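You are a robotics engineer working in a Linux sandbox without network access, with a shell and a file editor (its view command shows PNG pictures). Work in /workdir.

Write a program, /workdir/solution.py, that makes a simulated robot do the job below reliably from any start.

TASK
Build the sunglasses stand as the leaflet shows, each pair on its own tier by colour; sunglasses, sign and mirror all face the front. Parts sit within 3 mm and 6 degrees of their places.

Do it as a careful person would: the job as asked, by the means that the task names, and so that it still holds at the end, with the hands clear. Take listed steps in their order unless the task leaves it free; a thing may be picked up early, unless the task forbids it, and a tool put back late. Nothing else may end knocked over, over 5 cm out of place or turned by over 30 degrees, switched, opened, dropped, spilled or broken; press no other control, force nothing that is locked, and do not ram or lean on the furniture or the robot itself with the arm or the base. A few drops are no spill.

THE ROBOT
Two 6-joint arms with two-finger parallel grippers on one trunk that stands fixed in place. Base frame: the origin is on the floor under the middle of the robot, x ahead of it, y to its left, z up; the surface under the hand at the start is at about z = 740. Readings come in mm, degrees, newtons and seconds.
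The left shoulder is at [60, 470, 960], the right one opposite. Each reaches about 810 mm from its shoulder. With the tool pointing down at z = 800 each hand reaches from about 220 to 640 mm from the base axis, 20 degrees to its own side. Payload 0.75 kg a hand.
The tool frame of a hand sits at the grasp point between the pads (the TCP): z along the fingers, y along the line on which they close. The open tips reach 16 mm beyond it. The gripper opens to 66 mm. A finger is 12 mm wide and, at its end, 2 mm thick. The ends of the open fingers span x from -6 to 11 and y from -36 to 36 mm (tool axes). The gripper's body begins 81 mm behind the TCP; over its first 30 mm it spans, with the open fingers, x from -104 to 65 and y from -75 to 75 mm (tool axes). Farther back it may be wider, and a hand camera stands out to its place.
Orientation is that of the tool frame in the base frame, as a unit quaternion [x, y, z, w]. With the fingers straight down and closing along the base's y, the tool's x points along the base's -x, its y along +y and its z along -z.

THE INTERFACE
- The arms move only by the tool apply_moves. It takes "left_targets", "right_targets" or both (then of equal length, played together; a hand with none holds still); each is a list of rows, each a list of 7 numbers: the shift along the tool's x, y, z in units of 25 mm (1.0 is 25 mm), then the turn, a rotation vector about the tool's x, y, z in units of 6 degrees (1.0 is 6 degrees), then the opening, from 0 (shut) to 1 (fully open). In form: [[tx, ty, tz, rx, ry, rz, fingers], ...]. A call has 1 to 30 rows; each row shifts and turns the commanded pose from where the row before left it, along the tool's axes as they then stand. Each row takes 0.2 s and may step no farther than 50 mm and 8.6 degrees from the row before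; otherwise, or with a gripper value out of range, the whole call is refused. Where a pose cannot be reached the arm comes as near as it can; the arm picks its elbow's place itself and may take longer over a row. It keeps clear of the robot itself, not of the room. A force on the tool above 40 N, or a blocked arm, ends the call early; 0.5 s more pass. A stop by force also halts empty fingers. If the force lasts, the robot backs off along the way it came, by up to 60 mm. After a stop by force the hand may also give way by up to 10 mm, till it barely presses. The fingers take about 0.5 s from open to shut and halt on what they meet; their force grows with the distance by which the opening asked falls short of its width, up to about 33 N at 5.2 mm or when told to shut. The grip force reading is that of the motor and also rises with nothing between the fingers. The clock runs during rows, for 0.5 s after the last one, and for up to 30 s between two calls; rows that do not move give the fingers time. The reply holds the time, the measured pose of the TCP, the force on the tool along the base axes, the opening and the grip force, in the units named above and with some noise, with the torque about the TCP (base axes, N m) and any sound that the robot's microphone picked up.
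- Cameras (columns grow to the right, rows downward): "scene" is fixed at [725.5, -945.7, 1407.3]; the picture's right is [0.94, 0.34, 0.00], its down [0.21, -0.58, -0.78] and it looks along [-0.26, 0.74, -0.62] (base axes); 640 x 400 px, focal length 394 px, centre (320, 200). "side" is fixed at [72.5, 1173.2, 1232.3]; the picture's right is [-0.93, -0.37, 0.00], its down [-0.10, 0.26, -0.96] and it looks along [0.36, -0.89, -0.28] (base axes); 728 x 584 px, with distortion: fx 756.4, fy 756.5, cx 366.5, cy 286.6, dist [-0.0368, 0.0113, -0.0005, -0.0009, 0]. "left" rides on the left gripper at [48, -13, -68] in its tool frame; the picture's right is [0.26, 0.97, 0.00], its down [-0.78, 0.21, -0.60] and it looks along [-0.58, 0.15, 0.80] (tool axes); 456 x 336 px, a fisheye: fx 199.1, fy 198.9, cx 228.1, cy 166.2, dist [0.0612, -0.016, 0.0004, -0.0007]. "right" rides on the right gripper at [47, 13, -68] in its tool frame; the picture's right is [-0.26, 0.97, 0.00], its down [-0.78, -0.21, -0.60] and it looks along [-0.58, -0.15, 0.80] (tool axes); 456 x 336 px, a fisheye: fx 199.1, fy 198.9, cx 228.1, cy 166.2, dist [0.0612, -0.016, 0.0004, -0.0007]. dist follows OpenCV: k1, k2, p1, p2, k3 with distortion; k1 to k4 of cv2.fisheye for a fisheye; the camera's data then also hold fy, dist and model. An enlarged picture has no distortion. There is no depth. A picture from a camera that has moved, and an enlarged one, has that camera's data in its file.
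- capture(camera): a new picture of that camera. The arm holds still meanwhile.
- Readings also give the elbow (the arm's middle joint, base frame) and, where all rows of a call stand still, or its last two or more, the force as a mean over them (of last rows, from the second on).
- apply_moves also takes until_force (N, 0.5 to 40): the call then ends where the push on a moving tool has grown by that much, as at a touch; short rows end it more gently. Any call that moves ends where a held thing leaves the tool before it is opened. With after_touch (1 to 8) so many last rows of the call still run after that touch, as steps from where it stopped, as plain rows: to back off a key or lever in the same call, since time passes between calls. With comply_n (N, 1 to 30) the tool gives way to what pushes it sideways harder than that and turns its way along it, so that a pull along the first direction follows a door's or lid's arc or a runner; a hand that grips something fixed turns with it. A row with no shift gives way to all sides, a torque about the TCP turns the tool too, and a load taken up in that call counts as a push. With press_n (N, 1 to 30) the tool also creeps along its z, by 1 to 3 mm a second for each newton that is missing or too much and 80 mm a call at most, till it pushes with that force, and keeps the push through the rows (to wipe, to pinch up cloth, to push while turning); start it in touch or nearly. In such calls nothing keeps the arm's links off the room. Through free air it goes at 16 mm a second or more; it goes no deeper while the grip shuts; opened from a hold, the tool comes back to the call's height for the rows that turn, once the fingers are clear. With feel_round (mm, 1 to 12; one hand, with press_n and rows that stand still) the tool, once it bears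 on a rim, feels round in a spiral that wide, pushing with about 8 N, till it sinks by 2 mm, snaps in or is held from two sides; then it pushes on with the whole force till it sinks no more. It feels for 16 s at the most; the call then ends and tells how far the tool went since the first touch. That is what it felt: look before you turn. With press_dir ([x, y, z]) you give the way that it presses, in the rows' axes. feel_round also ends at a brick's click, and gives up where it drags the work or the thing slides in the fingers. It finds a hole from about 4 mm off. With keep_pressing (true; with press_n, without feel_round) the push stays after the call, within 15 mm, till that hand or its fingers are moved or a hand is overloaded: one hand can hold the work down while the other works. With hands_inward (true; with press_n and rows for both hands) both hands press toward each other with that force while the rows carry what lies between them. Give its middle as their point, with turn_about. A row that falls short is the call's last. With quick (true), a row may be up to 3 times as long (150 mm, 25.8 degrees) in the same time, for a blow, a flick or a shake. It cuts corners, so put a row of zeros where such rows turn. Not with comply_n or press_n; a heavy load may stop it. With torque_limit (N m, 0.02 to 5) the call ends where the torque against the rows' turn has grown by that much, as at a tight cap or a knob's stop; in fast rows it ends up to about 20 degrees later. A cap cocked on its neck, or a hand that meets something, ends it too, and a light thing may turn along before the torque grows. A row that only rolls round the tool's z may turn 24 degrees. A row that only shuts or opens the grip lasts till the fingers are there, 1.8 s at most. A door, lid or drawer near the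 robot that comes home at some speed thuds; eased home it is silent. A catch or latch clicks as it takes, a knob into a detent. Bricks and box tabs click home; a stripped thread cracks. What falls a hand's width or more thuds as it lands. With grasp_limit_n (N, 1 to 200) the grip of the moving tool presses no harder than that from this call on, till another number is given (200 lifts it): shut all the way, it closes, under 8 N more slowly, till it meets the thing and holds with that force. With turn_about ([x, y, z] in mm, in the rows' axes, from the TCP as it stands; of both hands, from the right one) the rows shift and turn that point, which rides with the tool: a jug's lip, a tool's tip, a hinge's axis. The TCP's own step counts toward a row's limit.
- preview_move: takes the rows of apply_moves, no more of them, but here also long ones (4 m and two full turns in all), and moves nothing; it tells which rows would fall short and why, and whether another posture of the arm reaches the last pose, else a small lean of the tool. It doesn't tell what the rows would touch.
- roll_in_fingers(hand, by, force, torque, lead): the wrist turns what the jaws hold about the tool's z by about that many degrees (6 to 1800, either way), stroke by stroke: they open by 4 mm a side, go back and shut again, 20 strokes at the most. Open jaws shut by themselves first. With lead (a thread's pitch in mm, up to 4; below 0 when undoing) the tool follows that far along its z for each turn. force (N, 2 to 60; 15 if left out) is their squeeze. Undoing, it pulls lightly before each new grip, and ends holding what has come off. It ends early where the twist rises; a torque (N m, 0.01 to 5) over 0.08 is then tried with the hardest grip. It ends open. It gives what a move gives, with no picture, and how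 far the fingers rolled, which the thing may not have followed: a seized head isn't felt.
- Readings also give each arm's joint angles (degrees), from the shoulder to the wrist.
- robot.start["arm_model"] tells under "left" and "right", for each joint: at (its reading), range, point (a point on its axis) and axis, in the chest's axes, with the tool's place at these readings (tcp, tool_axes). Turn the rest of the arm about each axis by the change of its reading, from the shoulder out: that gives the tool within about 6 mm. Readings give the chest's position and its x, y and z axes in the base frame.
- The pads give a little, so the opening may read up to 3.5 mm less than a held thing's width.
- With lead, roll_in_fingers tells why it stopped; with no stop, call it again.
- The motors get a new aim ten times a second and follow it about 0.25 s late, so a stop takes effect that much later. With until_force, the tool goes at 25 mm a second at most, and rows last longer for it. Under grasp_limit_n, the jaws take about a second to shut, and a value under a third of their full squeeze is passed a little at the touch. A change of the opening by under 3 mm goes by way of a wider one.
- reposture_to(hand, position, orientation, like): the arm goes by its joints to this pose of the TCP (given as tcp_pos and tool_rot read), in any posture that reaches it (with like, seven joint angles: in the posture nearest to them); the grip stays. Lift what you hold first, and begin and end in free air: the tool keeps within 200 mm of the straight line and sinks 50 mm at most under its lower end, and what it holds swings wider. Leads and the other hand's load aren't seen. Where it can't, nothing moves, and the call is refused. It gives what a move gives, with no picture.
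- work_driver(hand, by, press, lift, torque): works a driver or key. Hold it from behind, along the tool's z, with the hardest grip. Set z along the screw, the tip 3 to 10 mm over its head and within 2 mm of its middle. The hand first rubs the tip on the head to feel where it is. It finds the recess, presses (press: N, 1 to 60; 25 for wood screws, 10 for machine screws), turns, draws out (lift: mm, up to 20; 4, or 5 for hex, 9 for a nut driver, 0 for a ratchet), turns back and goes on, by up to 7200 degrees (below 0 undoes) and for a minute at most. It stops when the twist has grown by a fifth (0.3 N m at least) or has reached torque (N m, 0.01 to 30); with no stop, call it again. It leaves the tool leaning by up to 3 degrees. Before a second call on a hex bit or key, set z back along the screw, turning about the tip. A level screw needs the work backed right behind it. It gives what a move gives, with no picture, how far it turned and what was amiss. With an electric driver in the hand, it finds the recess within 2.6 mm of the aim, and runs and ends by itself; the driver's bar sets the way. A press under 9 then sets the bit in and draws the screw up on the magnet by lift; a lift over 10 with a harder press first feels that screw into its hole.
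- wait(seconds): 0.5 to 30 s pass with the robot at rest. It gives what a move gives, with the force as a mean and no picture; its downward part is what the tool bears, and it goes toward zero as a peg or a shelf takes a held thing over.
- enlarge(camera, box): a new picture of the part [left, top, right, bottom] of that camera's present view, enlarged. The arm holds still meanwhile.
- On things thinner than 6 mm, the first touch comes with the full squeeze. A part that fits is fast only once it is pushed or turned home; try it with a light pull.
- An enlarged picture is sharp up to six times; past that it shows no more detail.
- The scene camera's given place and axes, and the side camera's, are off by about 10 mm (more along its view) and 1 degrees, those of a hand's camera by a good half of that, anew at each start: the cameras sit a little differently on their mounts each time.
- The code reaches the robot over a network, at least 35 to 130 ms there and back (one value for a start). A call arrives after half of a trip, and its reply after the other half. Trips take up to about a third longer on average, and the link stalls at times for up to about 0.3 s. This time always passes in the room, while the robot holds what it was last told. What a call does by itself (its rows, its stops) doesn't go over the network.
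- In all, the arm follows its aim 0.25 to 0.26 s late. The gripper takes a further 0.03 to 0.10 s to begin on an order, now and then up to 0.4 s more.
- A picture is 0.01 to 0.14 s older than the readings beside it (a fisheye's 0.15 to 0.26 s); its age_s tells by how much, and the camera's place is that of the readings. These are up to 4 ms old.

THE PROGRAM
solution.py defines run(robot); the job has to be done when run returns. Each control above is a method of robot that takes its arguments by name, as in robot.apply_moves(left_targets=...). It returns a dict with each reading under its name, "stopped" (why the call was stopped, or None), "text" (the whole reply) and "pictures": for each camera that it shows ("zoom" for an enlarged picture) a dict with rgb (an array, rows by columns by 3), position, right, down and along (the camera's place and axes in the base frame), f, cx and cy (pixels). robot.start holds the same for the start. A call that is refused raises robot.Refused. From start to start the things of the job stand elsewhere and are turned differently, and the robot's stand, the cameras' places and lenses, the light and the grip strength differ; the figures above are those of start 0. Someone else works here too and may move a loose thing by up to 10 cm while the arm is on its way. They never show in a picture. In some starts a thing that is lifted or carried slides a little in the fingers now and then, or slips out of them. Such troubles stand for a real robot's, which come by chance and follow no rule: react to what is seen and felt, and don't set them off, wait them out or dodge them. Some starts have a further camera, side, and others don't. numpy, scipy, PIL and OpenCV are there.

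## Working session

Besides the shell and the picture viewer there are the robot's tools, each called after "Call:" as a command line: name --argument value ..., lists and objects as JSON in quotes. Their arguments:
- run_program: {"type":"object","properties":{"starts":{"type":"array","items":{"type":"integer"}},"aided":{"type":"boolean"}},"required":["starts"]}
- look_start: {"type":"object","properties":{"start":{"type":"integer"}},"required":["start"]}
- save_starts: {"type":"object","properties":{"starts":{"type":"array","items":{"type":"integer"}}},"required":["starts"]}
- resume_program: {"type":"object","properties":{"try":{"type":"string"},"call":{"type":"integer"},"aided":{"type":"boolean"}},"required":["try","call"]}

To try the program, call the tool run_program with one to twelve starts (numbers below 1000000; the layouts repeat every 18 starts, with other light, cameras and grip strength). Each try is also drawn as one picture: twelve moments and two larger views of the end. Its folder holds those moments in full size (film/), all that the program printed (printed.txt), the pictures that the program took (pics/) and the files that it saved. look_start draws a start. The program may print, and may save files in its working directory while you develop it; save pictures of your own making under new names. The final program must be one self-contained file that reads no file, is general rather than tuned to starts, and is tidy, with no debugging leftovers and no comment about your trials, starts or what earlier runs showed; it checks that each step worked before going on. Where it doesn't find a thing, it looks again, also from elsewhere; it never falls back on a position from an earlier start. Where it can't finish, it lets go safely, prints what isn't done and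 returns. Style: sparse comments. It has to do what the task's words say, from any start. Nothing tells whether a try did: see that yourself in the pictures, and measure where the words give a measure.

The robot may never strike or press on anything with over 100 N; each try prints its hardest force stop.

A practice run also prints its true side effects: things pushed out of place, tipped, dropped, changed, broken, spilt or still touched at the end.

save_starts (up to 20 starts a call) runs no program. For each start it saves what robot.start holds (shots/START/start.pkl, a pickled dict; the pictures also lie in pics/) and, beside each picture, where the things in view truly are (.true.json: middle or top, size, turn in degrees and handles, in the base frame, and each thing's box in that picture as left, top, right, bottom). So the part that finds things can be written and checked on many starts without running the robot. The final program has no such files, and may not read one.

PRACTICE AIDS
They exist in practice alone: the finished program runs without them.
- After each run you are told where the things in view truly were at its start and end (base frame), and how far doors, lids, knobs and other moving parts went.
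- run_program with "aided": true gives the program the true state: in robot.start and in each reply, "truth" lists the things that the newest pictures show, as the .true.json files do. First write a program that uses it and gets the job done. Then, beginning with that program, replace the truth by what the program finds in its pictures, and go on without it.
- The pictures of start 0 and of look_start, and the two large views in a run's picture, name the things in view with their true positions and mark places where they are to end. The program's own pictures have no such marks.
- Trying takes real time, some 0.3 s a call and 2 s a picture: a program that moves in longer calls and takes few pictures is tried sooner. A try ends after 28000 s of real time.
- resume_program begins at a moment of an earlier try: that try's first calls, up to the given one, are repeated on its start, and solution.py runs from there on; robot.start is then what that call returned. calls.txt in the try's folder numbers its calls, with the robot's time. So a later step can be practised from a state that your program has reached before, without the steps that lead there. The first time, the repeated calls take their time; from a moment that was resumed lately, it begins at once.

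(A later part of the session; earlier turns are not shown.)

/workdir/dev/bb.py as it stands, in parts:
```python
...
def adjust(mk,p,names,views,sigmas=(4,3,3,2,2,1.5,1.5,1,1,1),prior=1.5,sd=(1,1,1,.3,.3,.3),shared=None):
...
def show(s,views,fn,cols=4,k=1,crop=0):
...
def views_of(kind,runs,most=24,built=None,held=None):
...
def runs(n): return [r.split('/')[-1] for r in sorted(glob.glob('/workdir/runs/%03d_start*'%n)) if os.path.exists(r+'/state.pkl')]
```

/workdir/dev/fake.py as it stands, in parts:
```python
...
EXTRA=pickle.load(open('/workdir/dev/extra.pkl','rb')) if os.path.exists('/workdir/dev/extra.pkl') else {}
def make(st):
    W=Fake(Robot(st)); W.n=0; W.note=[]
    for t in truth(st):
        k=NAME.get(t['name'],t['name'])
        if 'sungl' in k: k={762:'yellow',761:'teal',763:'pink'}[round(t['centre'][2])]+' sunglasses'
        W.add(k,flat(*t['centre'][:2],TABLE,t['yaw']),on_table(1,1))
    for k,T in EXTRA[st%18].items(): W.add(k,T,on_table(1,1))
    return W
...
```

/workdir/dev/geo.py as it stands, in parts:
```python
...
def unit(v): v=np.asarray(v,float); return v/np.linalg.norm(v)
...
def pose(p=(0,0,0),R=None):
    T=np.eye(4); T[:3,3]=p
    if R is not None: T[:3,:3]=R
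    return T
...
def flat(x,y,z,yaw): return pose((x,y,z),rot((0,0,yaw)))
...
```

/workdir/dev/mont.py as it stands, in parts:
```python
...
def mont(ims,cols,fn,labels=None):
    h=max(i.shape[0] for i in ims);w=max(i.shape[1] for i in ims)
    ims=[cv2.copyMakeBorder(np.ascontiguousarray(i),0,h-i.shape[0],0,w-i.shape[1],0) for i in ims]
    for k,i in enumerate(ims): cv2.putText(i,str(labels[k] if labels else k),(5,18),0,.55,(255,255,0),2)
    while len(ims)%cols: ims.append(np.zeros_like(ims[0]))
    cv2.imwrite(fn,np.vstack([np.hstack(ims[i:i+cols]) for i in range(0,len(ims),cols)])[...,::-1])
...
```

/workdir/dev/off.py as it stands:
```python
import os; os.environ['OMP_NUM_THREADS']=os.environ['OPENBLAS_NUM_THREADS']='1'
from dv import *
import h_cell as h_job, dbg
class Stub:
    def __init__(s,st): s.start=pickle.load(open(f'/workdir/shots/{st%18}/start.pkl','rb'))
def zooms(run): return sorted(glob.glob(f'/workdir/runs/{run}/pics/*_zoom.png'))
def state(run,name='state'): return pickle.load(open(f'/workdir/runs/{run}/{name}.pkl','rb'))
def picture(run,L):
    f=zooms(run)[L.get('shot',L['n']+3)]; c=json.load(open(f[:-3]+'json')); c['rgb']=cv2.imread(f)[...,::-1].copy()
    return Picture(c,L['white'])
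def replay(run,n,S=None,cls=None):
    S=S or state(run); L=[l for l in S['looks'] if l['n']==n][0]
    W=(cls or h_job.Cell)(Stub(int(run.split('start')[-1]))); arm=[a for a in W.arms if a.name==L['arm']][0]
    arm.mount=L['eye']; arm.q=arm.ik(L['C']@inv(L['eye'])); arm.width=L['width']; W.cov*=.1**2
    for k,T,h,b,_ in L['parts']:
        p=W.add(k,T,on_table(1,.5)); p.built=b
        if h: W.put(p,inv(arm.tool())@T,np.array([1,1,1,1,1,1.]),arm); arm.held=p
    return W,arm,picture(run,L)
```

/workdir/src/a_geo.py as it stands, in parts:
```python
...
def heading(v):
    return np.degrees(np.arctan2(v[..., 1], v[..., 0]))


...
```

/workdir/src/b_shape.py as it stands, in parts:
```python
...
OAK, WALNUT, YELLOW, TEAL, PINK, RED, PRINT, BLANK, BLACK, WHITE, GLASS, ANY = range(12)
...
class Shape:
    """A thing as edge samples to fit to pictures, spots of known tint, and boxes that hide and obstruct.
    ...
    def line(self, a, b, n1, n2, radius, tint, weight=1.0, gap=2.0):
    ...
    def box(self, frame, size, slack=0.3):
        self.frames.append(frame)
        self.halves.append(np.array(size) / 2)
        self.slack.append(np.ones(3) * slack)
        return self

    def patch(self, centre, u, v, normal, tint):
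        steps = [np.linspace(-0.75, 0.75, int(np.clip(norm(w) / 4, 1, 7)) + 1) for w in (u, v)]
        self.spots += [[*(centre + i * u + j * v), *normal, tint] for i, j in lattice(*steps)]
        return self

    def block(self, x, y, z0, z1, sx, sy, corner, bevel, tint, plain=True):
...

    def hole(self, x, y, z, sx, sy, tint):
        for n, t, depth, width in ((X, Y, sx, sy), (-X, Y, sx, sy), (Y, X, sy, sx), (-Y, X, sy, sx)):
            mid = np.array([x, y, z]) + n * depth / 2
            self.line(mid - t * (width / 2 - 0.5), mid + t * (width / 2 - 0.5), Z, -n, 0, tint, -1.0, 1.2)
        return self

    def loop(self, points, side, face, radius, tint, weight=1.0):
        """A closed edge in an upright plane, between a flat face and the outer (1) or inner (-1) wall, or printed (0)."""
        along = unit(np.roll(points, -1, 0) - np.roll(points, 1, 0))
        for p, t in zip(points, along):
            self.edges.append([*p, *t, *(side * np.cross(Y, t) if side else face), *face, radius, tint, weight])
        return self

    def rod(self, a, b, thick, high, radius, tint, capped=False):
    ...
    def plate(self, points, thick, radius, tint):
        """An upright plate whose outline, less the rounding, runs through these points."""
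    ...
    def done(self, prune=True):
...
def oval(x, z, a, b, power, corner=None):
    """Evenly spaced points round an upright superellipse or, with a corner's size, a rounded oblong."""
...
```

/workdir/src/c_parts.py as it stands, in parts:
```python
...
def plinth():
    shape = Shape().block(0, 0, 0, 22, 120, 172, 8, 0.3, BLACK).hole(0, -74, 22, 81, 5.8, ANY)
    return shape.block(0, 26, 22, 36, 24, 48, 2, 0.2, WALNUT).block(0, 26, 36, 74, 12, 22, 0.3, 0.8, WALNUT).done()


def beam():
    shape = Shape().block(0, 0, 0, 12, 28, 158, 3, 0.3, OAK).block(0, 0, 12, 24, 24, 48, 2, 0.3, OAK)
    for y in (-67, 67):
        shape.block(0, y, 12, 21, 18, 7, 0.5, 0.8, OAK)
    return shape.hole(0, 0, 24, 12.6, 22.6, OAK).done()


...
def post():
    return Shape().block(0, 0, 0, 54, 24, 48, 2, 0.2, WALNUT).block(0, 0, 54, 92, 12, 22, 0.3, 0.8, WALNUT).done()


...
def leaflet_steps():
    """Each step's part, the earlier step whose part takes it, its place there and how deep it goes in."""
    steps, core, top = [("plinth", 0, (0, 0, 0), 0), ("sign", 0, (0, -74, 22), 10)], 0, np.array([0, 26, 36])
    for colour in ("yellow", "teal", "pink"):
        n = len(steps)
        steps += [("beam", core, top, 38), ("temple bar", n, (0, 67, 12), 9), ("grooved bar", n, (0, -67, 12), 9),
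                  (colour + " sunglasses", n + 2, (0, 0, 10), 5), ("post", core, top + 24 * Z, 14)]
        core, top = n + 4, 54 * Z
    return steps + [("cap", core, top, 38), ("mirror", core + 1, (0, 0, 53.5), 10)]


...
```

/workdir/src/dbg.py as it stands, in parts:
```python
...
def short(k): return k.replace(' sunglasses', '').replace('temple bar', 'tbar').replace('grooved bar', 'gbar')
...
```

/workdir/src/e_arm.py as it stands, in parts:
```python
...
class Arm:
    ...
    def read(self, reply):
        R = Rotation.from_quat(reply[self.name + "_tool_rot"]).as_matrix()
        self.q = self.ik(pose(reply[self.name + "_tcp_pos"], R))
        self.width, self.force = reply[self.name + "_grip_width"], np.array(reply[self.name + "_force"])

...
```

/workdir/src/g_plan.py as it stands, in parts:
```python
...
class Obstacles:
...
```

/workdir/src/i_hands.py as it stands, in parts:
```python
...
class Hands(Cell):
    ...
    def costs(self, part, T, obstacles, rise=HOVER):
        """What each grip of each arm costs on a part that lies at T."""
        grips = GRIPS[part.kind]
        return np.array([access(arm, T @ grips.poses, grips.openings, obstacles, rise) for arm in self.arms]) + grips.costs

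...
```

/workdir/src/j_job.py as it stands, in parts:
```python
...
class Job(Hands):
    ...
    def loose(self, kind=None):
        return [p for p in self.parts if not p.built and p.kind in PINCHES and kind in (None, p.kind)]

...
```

View /workdir/v/m.jpg

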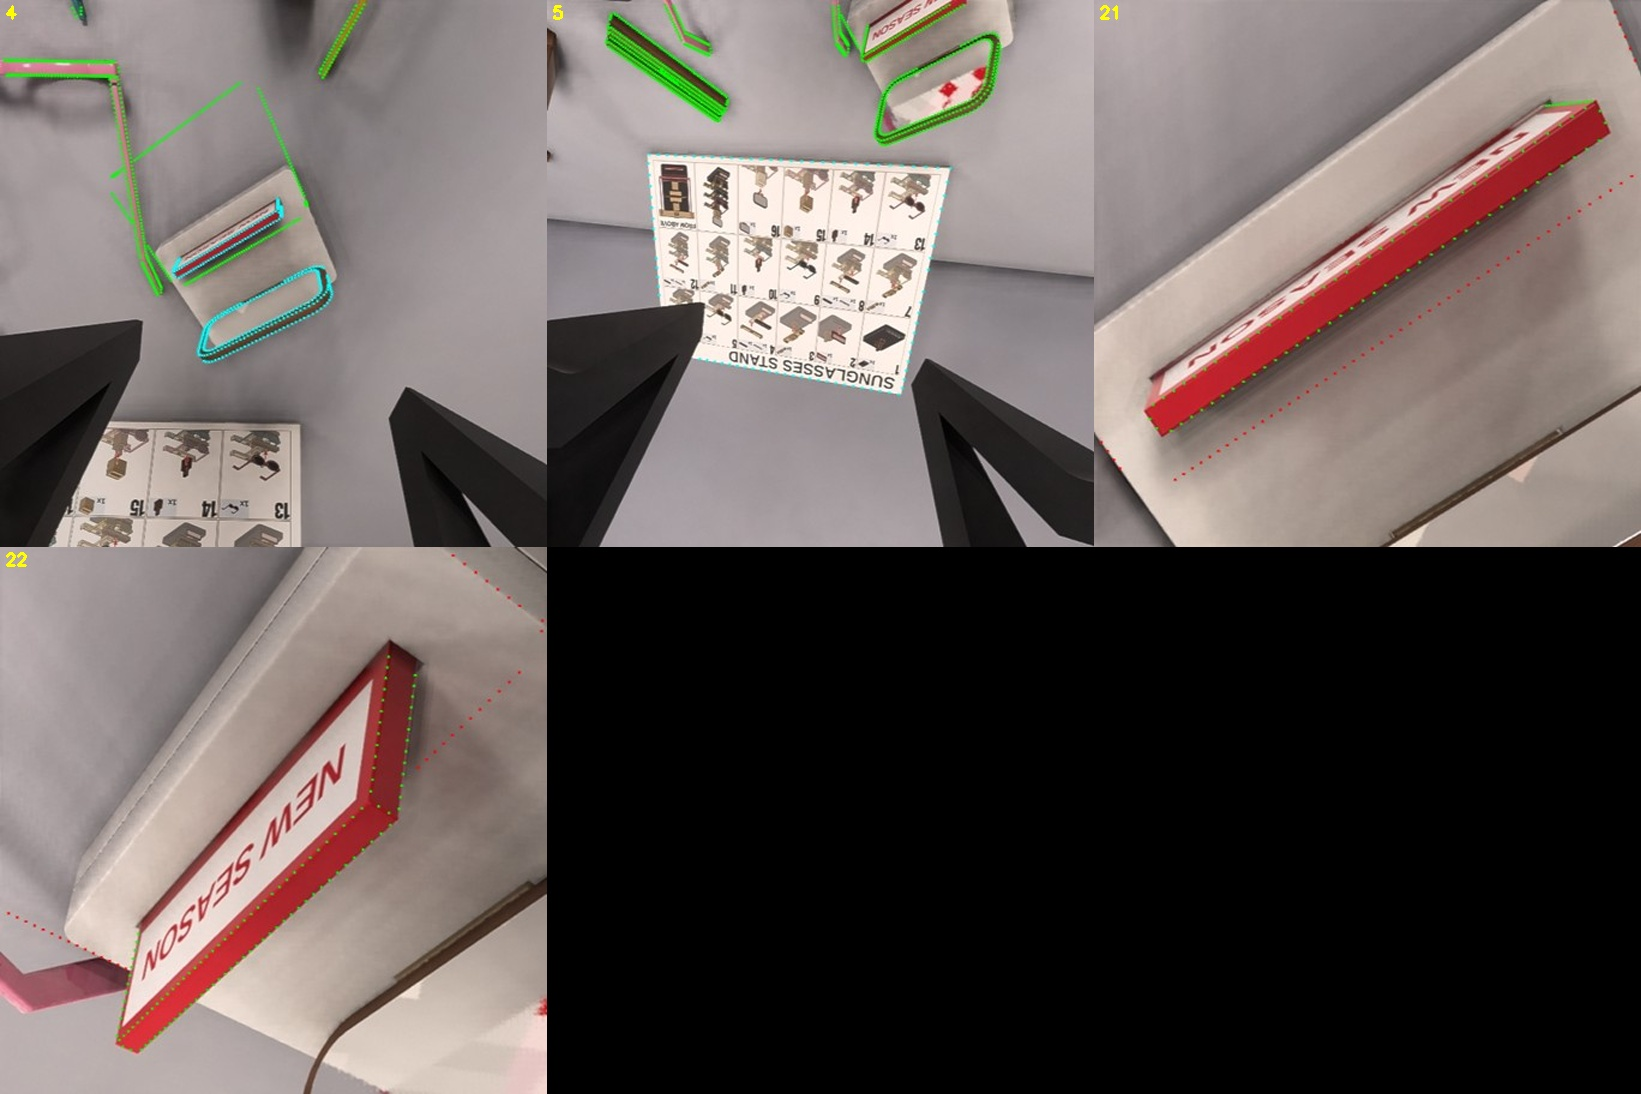

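```bash
cd /workdir/dev; export OMP_NUM_THREADS=1 OPENBLAS_NUM_THREADS=1; cat > p3.py <<'E'
from fake import *
from j_job import *
E=EXTRA; 
if abs(heading(E[12]['sign'][:3,0])-119)<5:
    E[12]['sign']=E[12]['sign']@flat(0,0,0,180); E[12]['holder']=E[12]['mirror']@inv(SLOTS['mirror']); pickle.dump(E,open('extra.pkl','wb'))
for st in range(18):
    W=make(st); row=[]
    fixed=[p for p in W.parts if p.kind in('holder','leaflet')]
    for p in W.loose():
        ob=Obstacles([(q.shape,q.T) for q in fixed]); c=W.costs(p,p.T,ob,25)
        if not np.isfinite(c).any():
            a=min(W.arms,key=lambda a:norm((a.shoulder-p.T[:3,3])[:2])); d=(p.T[:3,3]-a.shoulder)[:2]
            row.append('%s d%.0f phi%.0f'%(dbg.short(p.kind),norm(d),(heading(p.T[:3,0])-heading(d)+90)%180-90))
    pl=W.loose('plinth')[0]; h=[p for p in W.parts if p.kind=='holder'][0]
    print('%2d'%st,'pl',pl.T[:2,3].round(),round(heading(pl.T[:3,0])),'holder',h.T[:2,3].round(),round(heading(h.T[:3,0])),row)
E
python p3.py
```

```text
 0 pl [ 432. -114.] 70 holder [554. 274.] -106 ['beam d644 phi17', 'gbar d667 phi84', 'gbar d705 phi48']
 1 pl [457. -35.] -68 holder [603. 344.] -90 ['gbar d715 phi66', 'gbar d615 phi89']
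 2 pl [575.  31.] -87 holder [540. 378.] -105 ['gbar d688 phi49']
 3 pl [459. -16.] 180 holder [517. 346.] -69 ['gbar d706 phi-48', 'tbar d655 phi-69']
 4 pl [375.  -9.] 8 holder [571. 409.] -108 []
 5 pl [ 452. -144.] -87 holder [531. 249.] -95 ['gbar d699 phi-62', 'tbar d682 phi90', 'tbar d698 phi-66']
 6 pl [466. -90.] -1 holder [583. 285.] -91 ['beam d706 phi-18']
 7 pl [631. -99.] 0 holder [633. 253.] -125 ['gbar d675 phi-63', 'mirror d637 phi76']
 8 pl [494. -95.] -176 holder [550. 260.] -76 ['gbar d686 phi-69', 'tbar d678 phi65']
 9 pl [577. 121.] -5 holder [526. 435.] -92 ['gbar d687 phi54', 'tbar d721 phi38']
10 pl [446. -86.] 87 holder [639. 184.] -74 ['gbar d721 phi-49', 'tbar d674 phi69']
11 pl [499.   5.] -5 holder [491. 354.] -79 []
12 pl [438.  26.] 86 holder [554. 328.] -61 []
13 pl [494. -28.] -2 holder [464. 365.] -84 []
14 pl [432. -35.] -100 holder [535. 369.] -83 ['gbar d663 phi72']
15 pl [611. -65.] -93 holder [488. 270.] -66 []
16 pl [522. -60.] 6 holder [593. 340.] -106 ['gbar d664 phi-63']
17 pl [ 435. -120.] -89 holder [665. 144.] -100 ['gbar d691 phi73', 'tbar d667 phi86', 'mirror d711 phi-73', 'sign d663 phi-71']
```

```bash
cd /workdir/dev; export OMP_NUM_THREADS=1 OPENBLAS_NUM_THREADS=1; cat > w5.py <<'E'
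from bb import *
R=runs(13)+runs(12)+runs(11)+runs(10)
def beam(g):
    s=Shape().block(0,0,0,g.h,g.w,g.l,g.c,.3,OAK).block(0,0,g.h,g.H,g.cw,g.cl,g.cc,.3,OAK)
    for y in(-g.y,g.y): s.block(0,y,g.h,g.t,g.tx,g.ty,g.tc,g.tb,OAK)
    return s.hole(0,0,g.H,g.hx,g.hy,OAK)
V=views_of('beam',R,30)
p=dict(h=12,w=28,l=158,c=3,H=24,cw=24,cl=48,cc=2,y=67,t=21,tx=18,ty=7,tc=.5,tb=.8,hx=12.6,hy=22.6)
p=adjust(beam,p,list(p),V,sigmas=(3,2,2,1.5,1.5,1,1,1))
s=beam(type('g',(),p)).done(); show(s,V[:4],'/workdir/v/m.jpg',2,k=2)
E
python w5.py
```

```text
h=11.40(0.08) w=27.86(0.05) l=159.21(0.21) c=3.71(0.27) H=23.74(0.08) cw=24.21(0.06) cl=48.24(0.10) cc=1.97(0.25) y=65.67(0.09) t=19.80(0.11) tx=17.65(0.11) ty=6.41(0.12) tc=-1.02(0.26) tb=-0.57(0.24) hx=13.07(0.06) hy=23.14(0.07) score [0.48 0.56 0.66] 30 shared [ 0.  0.  0. -0.  0.  0.]
```

View /workdir/v/m.jpg

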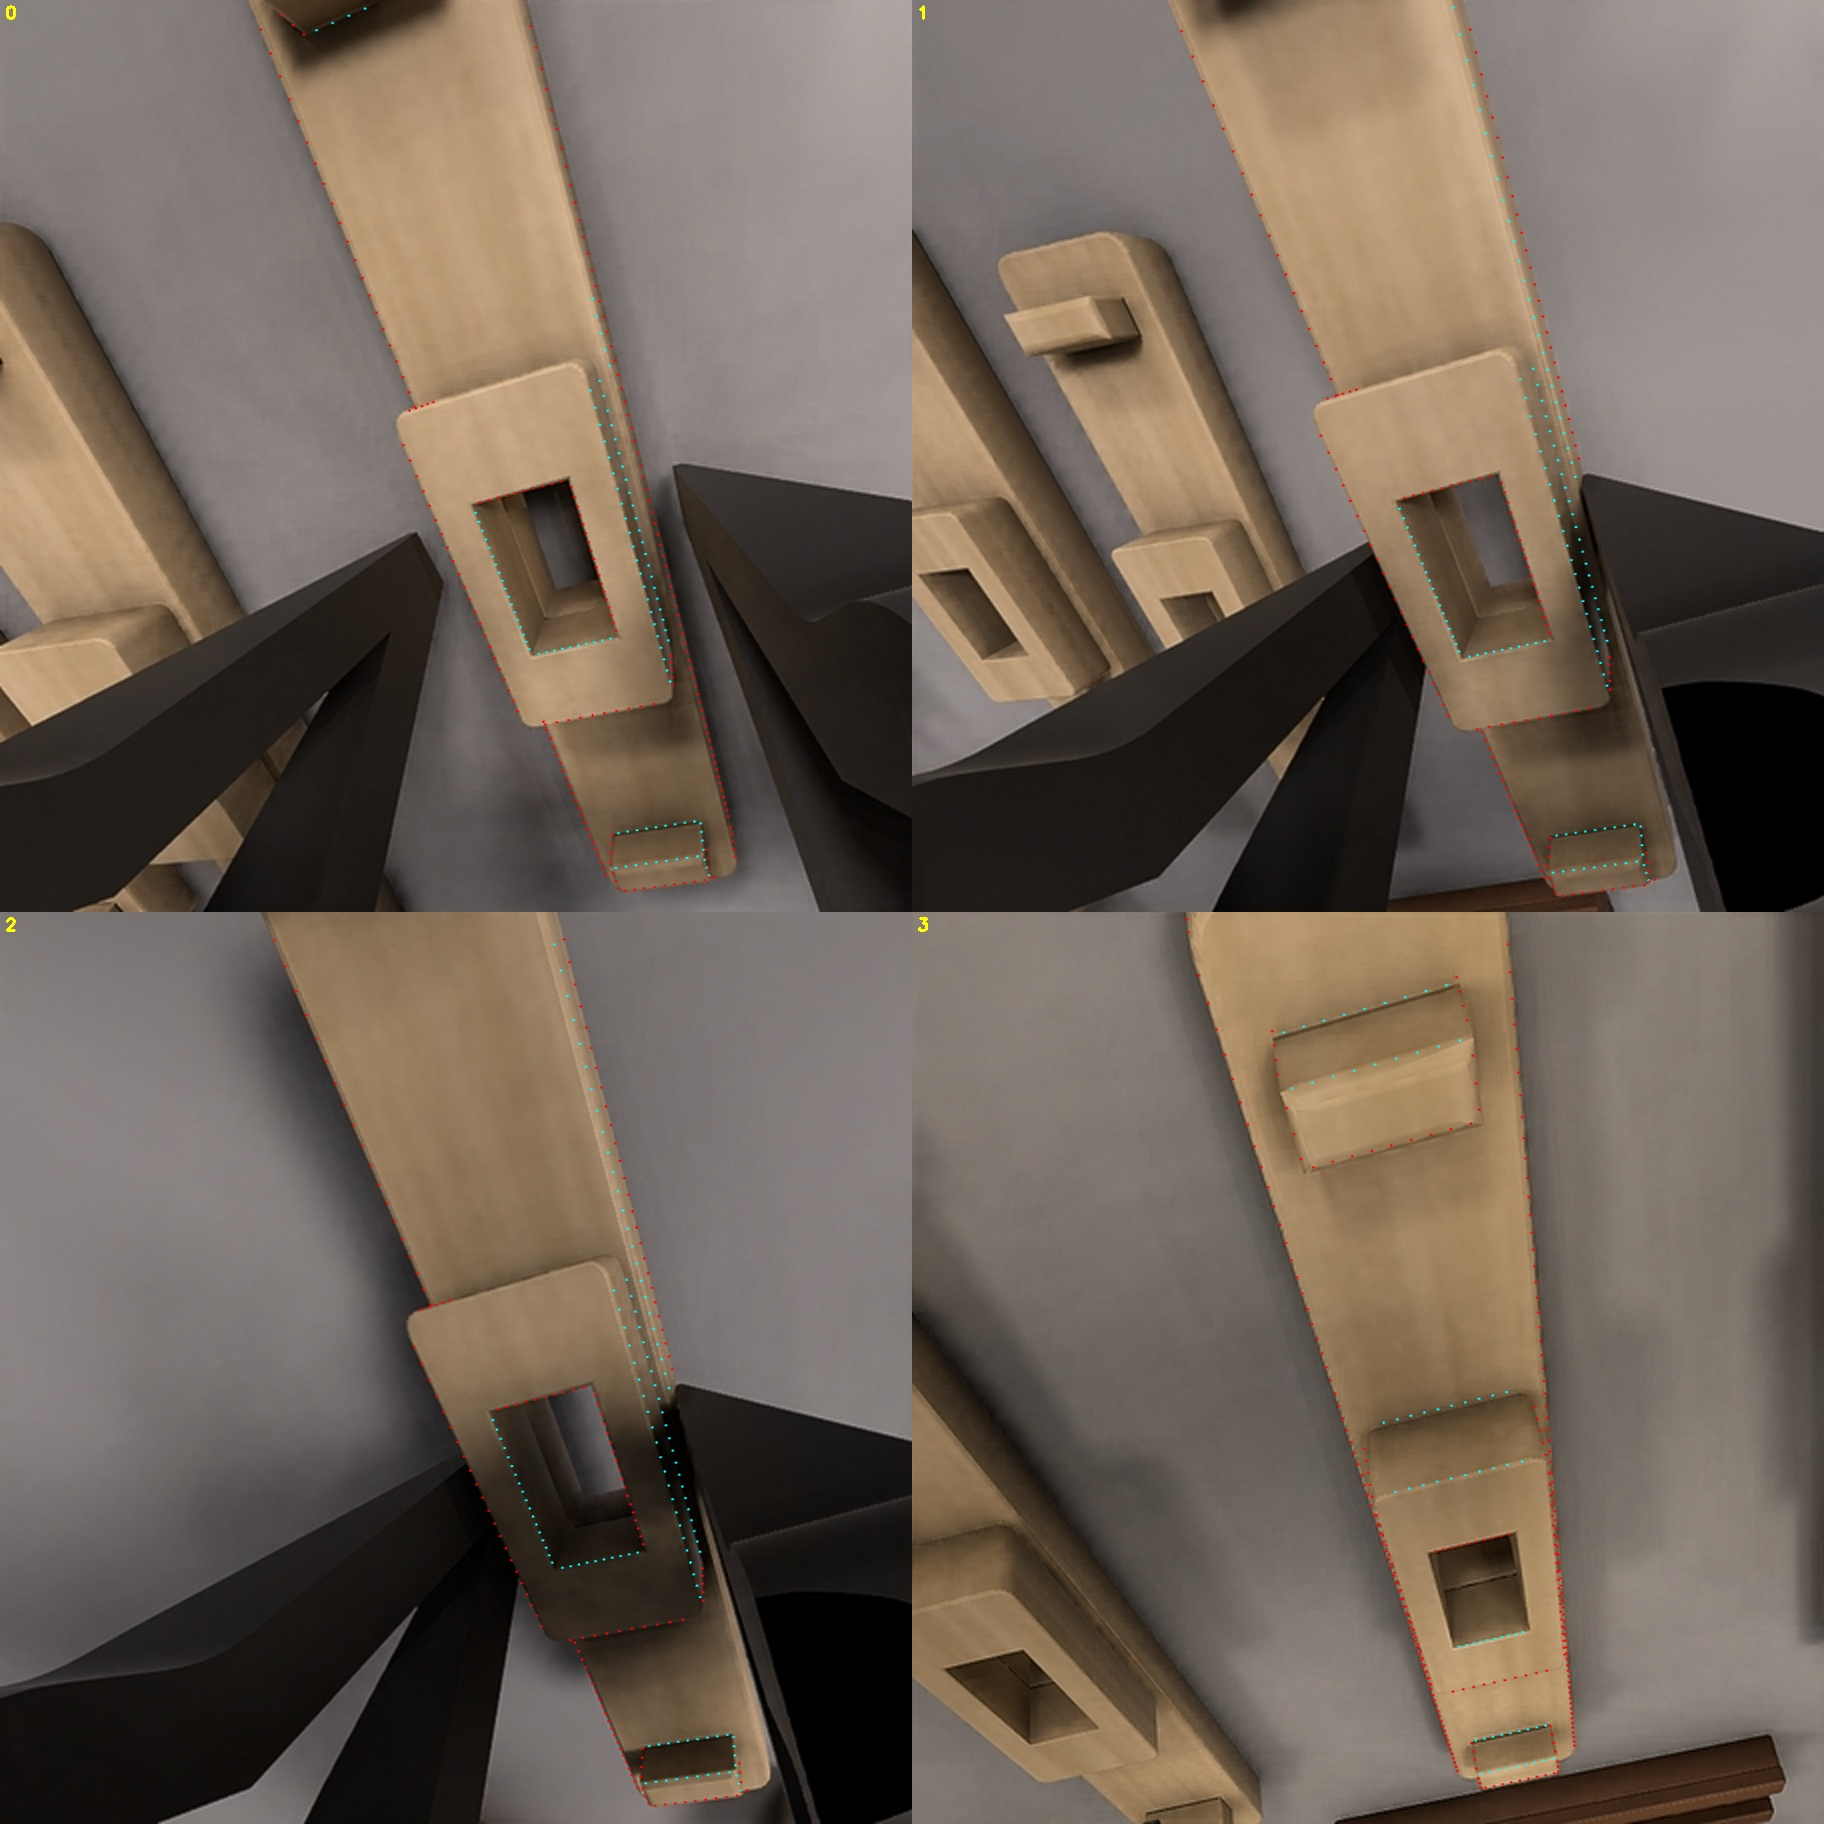

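```bash
cd /workdir/src; python - <<'E'
s=open('b_shape.py').read()
s=s.replace('''    def hole(self,''','''    def tenon(self, y, z0, z1, sx, sy, tint, inset=1.5, rise=1.5):
        self.box(pose((0, y, (z0 + z1 - rise) / 2)), (sx, sy, z1 - z0 - rise))
        self.box(pose((0, y, z1 - rise)), (sx - 2 * inset, sy - 2 * inset, 2 * rise))
        ways, half = np.array([X, Y, -X, -Y]), np.array([sx, sy, 0]) / 2
        for n, t in zip(ways, np.roll(ways, -1, 0)):
            slant = unit(rise * n + inset * Z)
            for z, size, faces in ((z0, half, (n, -Z)), (z1 - rise, half, (n, slant)), (z1, half - inset, (slant, Z))):
                mid, reach = y * Y + z * Z + n * size, t * (size - 0.5)
                self.line(mid - reach, mid + reach, *faces, 0, tint, gap=1.5)
            foot = y * Y + (n + t) * half
            self.line(foot + Z * (z0 + 0.7), foot + Z * (z1 - rise - 0.5), n, t, 0, tint, gap=1.5)
            self.patch(y * Y + n * half + Z * (z0 + z1) / 2, t * half, Z * (z1 - z0) / 2, n, tint)
        return self

    def hole(self,''')
open('b_shape.py','w').write(s)
E
cd ../dev; export OMP_NUM_THREADS=1 OPENBLAS_NUM_THREADS=1; cat > w5.py <<'E'
from bb import *
R=runs(13)+runs(12)+runs(11)+runs(10)
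def beam(g):
    s=Shape().block(0,0,0,g.h,g.w,g.l,g.c,.3,OAK).block(0,0,g.h,g.H,g.cw,g.cl,g.cc,.3,OAK)
    for y in(-g.y,g.y): s.tenon(y,g.h,g.t,g.tx,g.ty,OAK,g.ins,g.rise)
    return s.hole(0,0,g.H,g.hx,g.hy,OAK)
V=views_of('beam',R,40)
p=dict(h=12,w=28,l=159,c=4,H=24,cw=24,cl=48,cc=2,y=66,t=22,tx=18,ty=7,ins=1.5,rise=1.5,hx=12.8,hy=22.8)
p=adjust(beam,p,list(p),V,sigmas=(3,2,2,1.5,1.5,1,1,1))
s=beam(type('g',(),p)).done(); ims=show(s,V[3:6],None,k=1)
def post(g): return Shape().block(0,0,0,g.h,g.w,g.l,g.c,.2,WALNUT).tenon(0,g.h,g.t,g.tx,g.ty,WALNUT,g.ins,g.rise)
V=views_of('post',R,40); p=dict(h=54,w=24,l=48,c=2,t=92,tx=12,ty=22,ins=1.5,rise=1.5)
p=adjust(post,p,list(p),V,sigmas=(3,2,2,1.5,1.5,1,1,1)); ims+=show(post(type('g',(),p)).done(),V[:3],None,k=1)
def plinth(g):
    s=Shape().block(0,0,0,g.h,g.w,g.l,g.c,.3,BLACK).hole(0,g.sy,g.h,g.sw,g.st,ANY)
    return s.block(0,g.y,g.h,g.H,24,48,2,.2,WALNUT).tenon(g.y,g.H,g.t,12,22,WALNUT,g.ins,g.rise)
V=views_of('plinth',R,40); p=dict(h=22,w=120,l=172,c=8,sy=-74,sw=81,st=5.8,y=26,H=36,t=74,ins=1.5,rise=1.5)
p=adjust(plinth,p,list(p),V,sigmas=(3,2,2,1.5,1.5,1,1,1)); ims+=show(plinth(type('g',(),p)).done(),V[:9:3],None,k=1)
mont(ims,3,'/workdir/v/m.jpg')
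E
python w5.py
```

```text
h=11.44(0.07) w=27.82(0.04) l=158.97(0.17) c=3.73(0.25) H=23.75(0.07) cw=24.21(0.05) cl=48.21(0.09) cc=2.02(0.23) y=65.60(0.07) t=19.95(0.08) tx=17.91(0.07) ty=6.68(0.07) ins=0.02(0.04) rise=0.19(0.09) hx=13.01(0.05) hy=23.07(0.07) score [0.47 0.56 0.68] 40 shared [ 0.  0.  0. -0. -0. -0.]
h=54.24(0.13) w=24.05(0.05) l=48.05(0.08) c=1.94(0.09) t=92.54(0.13) tx=12.05(0.03) ty=21.94(0.05) ins=1.27(0.02) rise=1.46(0.05) score [0.4  0.55 0.65] 40 shared [-0. -0.  0.  0.  0. -0.]
h=22.14(0.07) w=120.66(0.08) l=173.07(0.12) c=10.49(0.21) sy=-72.53(0.05) sw=81.51(0.15) st=5.97(0.03) y=26.28(0.05) H=36.01(0.10) t=73.29(0.10) ins=0.02(0.03) rise=0.06(0.10) score [0.52 0.64 0.71] 40 shared [-0. -0. -0. -0.  0.  0.]
```

View /workdir/v/m.jpg

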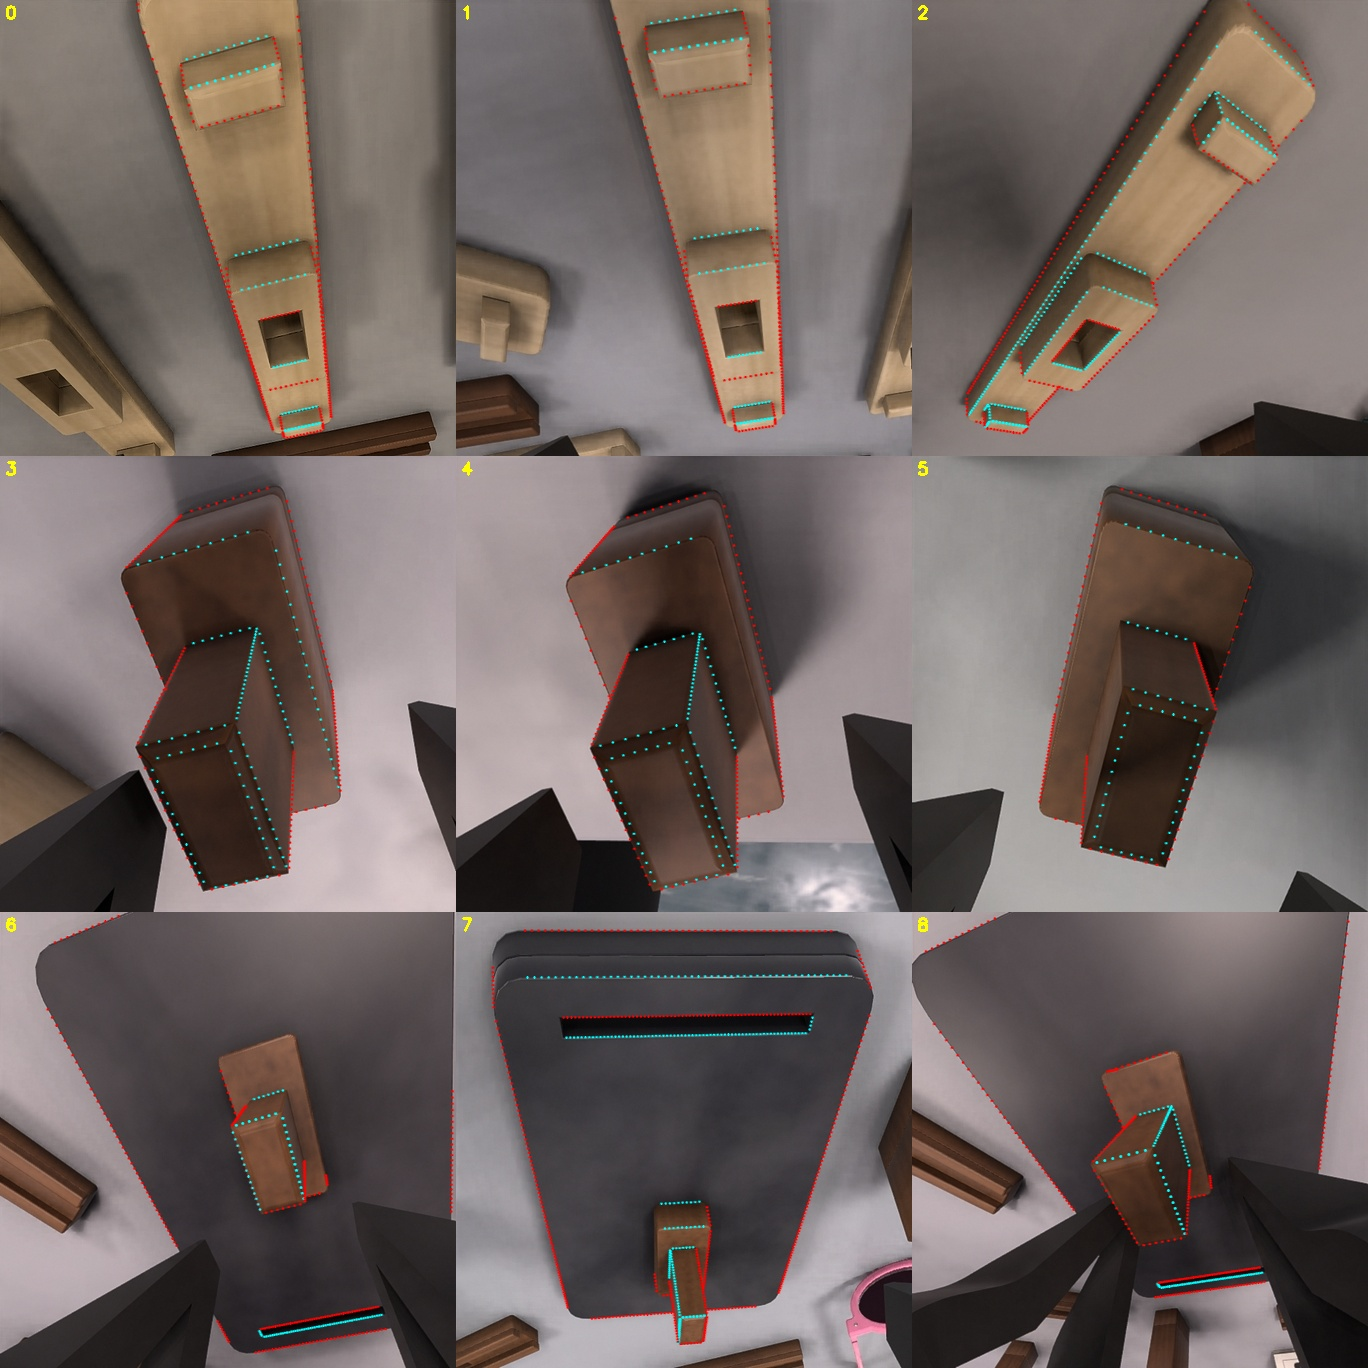

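```bash
cd /workdir/src; python - <<'E'
s=open('b_shape.py').read()
s=s.replace("inset=1.5, rise=1.5):","inset=1.3, rise=1.4):")
open('b_shape.py','w').write(s)
s=open('c_parts.py').read()
s=s.replace('''.block(0, 0, 0, 22, 120, 172, 8, 0.3, BLACK).hole(0, -74, 22, 81, 5.8, ANY)''','''.block(0, 0, 0, 22, 120, 172, 10, 0.3, BLACK).hole(0, -72, 22, 81, 5.9, ANY)''')
s=s.replace(".block(0, 26, 36, 74, 12, 22, 0.3, 0.8, WALNUT)",".tenon(26, 36, 74, 12, 22, WALNUT)")
s=s.replace("block(0, 0, 0, 12, 28, 158, 3, 0.3, OAK)","block(0, 0, 0, 12, 28, 160, 4, 0.3, OAK)")
s=s.replace('''    for y in (-67, 67):
        shape.block(0, y, 12, 21, 18, 7, 0.5, 0.8, OAK)''','''    for y in (-66, 66):
        shape.tenon(y, 12, 21.3, 18, 7, OAK)''')
s=s.replace("shape.hole(0, 0, 24, 12.6, 22.6, OAK)","shape.hole(0, 0, 24, 12.9, 22.9, OAK)")
s=s.replace(".block(0, 0, 54, 92, 12, 22, 0.3, 0.8, WALNUT)",".tenon(0, 54, 92, 12, 22, WALNUT)")
s=s.replace("(0, -74, 22)","(0, -72, 22)").replace("(0, 67, 12)","(0, 66, 12)").replace("(0, -67, 12)","(0, -66, 12)")
open('c_parts.py','w').write(s)
E
cd ../dev; export OMP_NUM_THREADS=1 OPENBLAS_NUM_THREADS=1; cat > w6.py <<'E'
from bb import *
R=runs(13)+runs(12)+runs(11)+runs(10); ims=[]
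for name,half,power,tint in(('yellow',21.8,3.6,YELLOW),('teal',21.4,2,TEAL),('pink',23.3,2,PINK)):
    def mk(g):
        half=g.b; r=g.r
        shape = Shape().rod((-7, 0, half + g.bz), (7, 0, half + g.bz), g.bt, g.bh, r, tint)
        for k in (-1, 1):
            shape.plate(oval(k * g.x, half, g.a-r, half - r, g.power), g.t, r, tint)
            for face in (Y, -Y):
                shape.loop(oval(k * g.x, half, g.a-g.rim+r, half - g.rim+r, g.power) + (g.t/2-r) * face, -1, face, r, tint)
            shape.rod((k * 65, 0, half + g.ez), (k * g.ex, 0, half + g.ez), g.t, g.eh, r, tint, True)
            shape.rod((k * g.x0, 3, half + g.z0), (k * g.x1, g.y1, half + g.z1), g.tt, g.th, 1.2, tint)
            shape.rod((k * g.x1, g.y1, half + g.z1), (k * g.x2, g.y2, g.z2), g.tt, g.th2, 1.2, tint, True)
        return shape
    V=views_of(name+' sunglasses',R,30)
    p=dict(b=half,r=1.4,bz=8,bt=6,bh=8,x=36.5,a=30.6,power=power,t=6,rim=4.4,ez=11,ex=71.6,eh=10,x0=69.3,z0=11.5,x1=69.5,y1=97,z1=11,tt=2.8,th=8,x2=69,y2=133.5,z2=3,th2=7.5)
    p=adjust(mk,p,list(p),V,sigmas=(3,2,2,1.5,1.5,1,1),prior=1.0,sd=(1,1,.5,.3,.3,.3))
    ims+=show(mk(type('g',(),p)).done(),V[:9:3],None,k=1)
mont(ims,3,'/workdir/v/m.jpg')
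E
python w6.py
```

```text
b=20.69(0.06) r=-1.48(0.11) bz=7.99(0.12) bt=5.00(0.11) bh=6.53(0.26) x=36.72(0.04) a=29.52(0.04) power=3.52(0.04) t=4.93(0.05) rim=2.36(0.07) ez=11.02(0.13) ex=71.39(0.08) eh=8.75(0.25) x0=69.85(0.06) z0=11.71(0.13) x1=69.93(0.06) y1=96.12(0.18) z1=11.51(0.16) tt=1.99(0.04) th=9.35(0.10) x2=70.18(0.11) y2=134.27(0.29) z2=-0.48(0.32) th2=8.72(0.10) score [0.38 0.49 0.63] 30 shared [-0.  0.  0.  0. -0.  0.]
b=22.22(0.15) r=4.24(0.22) bz=10.45(0.19) bt=5.56(0.15) bh=7.24(0.60) x=37.17(0.08) a=31.80(0.19) power=2.40(0.04) t=5.81(0.04) rim=6.60(0.29) ez=13.35(0.21) ex=72.20(0.16) eh=7.16(0.45) x0=69.41(0.07) z0=10.38(0.14) x1=69.50(0.07) y1=95.29(0.15) z1=10.46(0.16) tt=3.15(0.03) th=7.62(0.07) x2=69.45(0.09) y2=133.82(0.21) z2=0.32(0.28) th2=8.16(0.07) score [0.39 0.51 0.63] 30 shared [-0.  0. -0.  0.  0.  0.]
b=23.12(0.07) r=1.62(0.12) bz=7.79(0.12) bt=5.91(0.12) bh=9.46(0.33) x=36.30(0.04) a=30.87(0.08) power=2.02(0.01) t=6.13(0.03) rim=5.14(0.12) ez=10.88(0.13) ex=72.01(0.09) eh=10.91(0.26) x0=69.55(0.05) z0=11.17(0.09) x1=69.59(0.06) y1=95.66(0.15) z1=10.84(0.13) tt=3.60(0.03) th=7.66(0.07) x2=69.54(0.10) y2=133.42(0.27) z2=0.25(0.28) th2=8.32(0.07) score [0.48 0.56 0.64] 30 shared [-0.  0.  0.  0.  0. -0.]
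```

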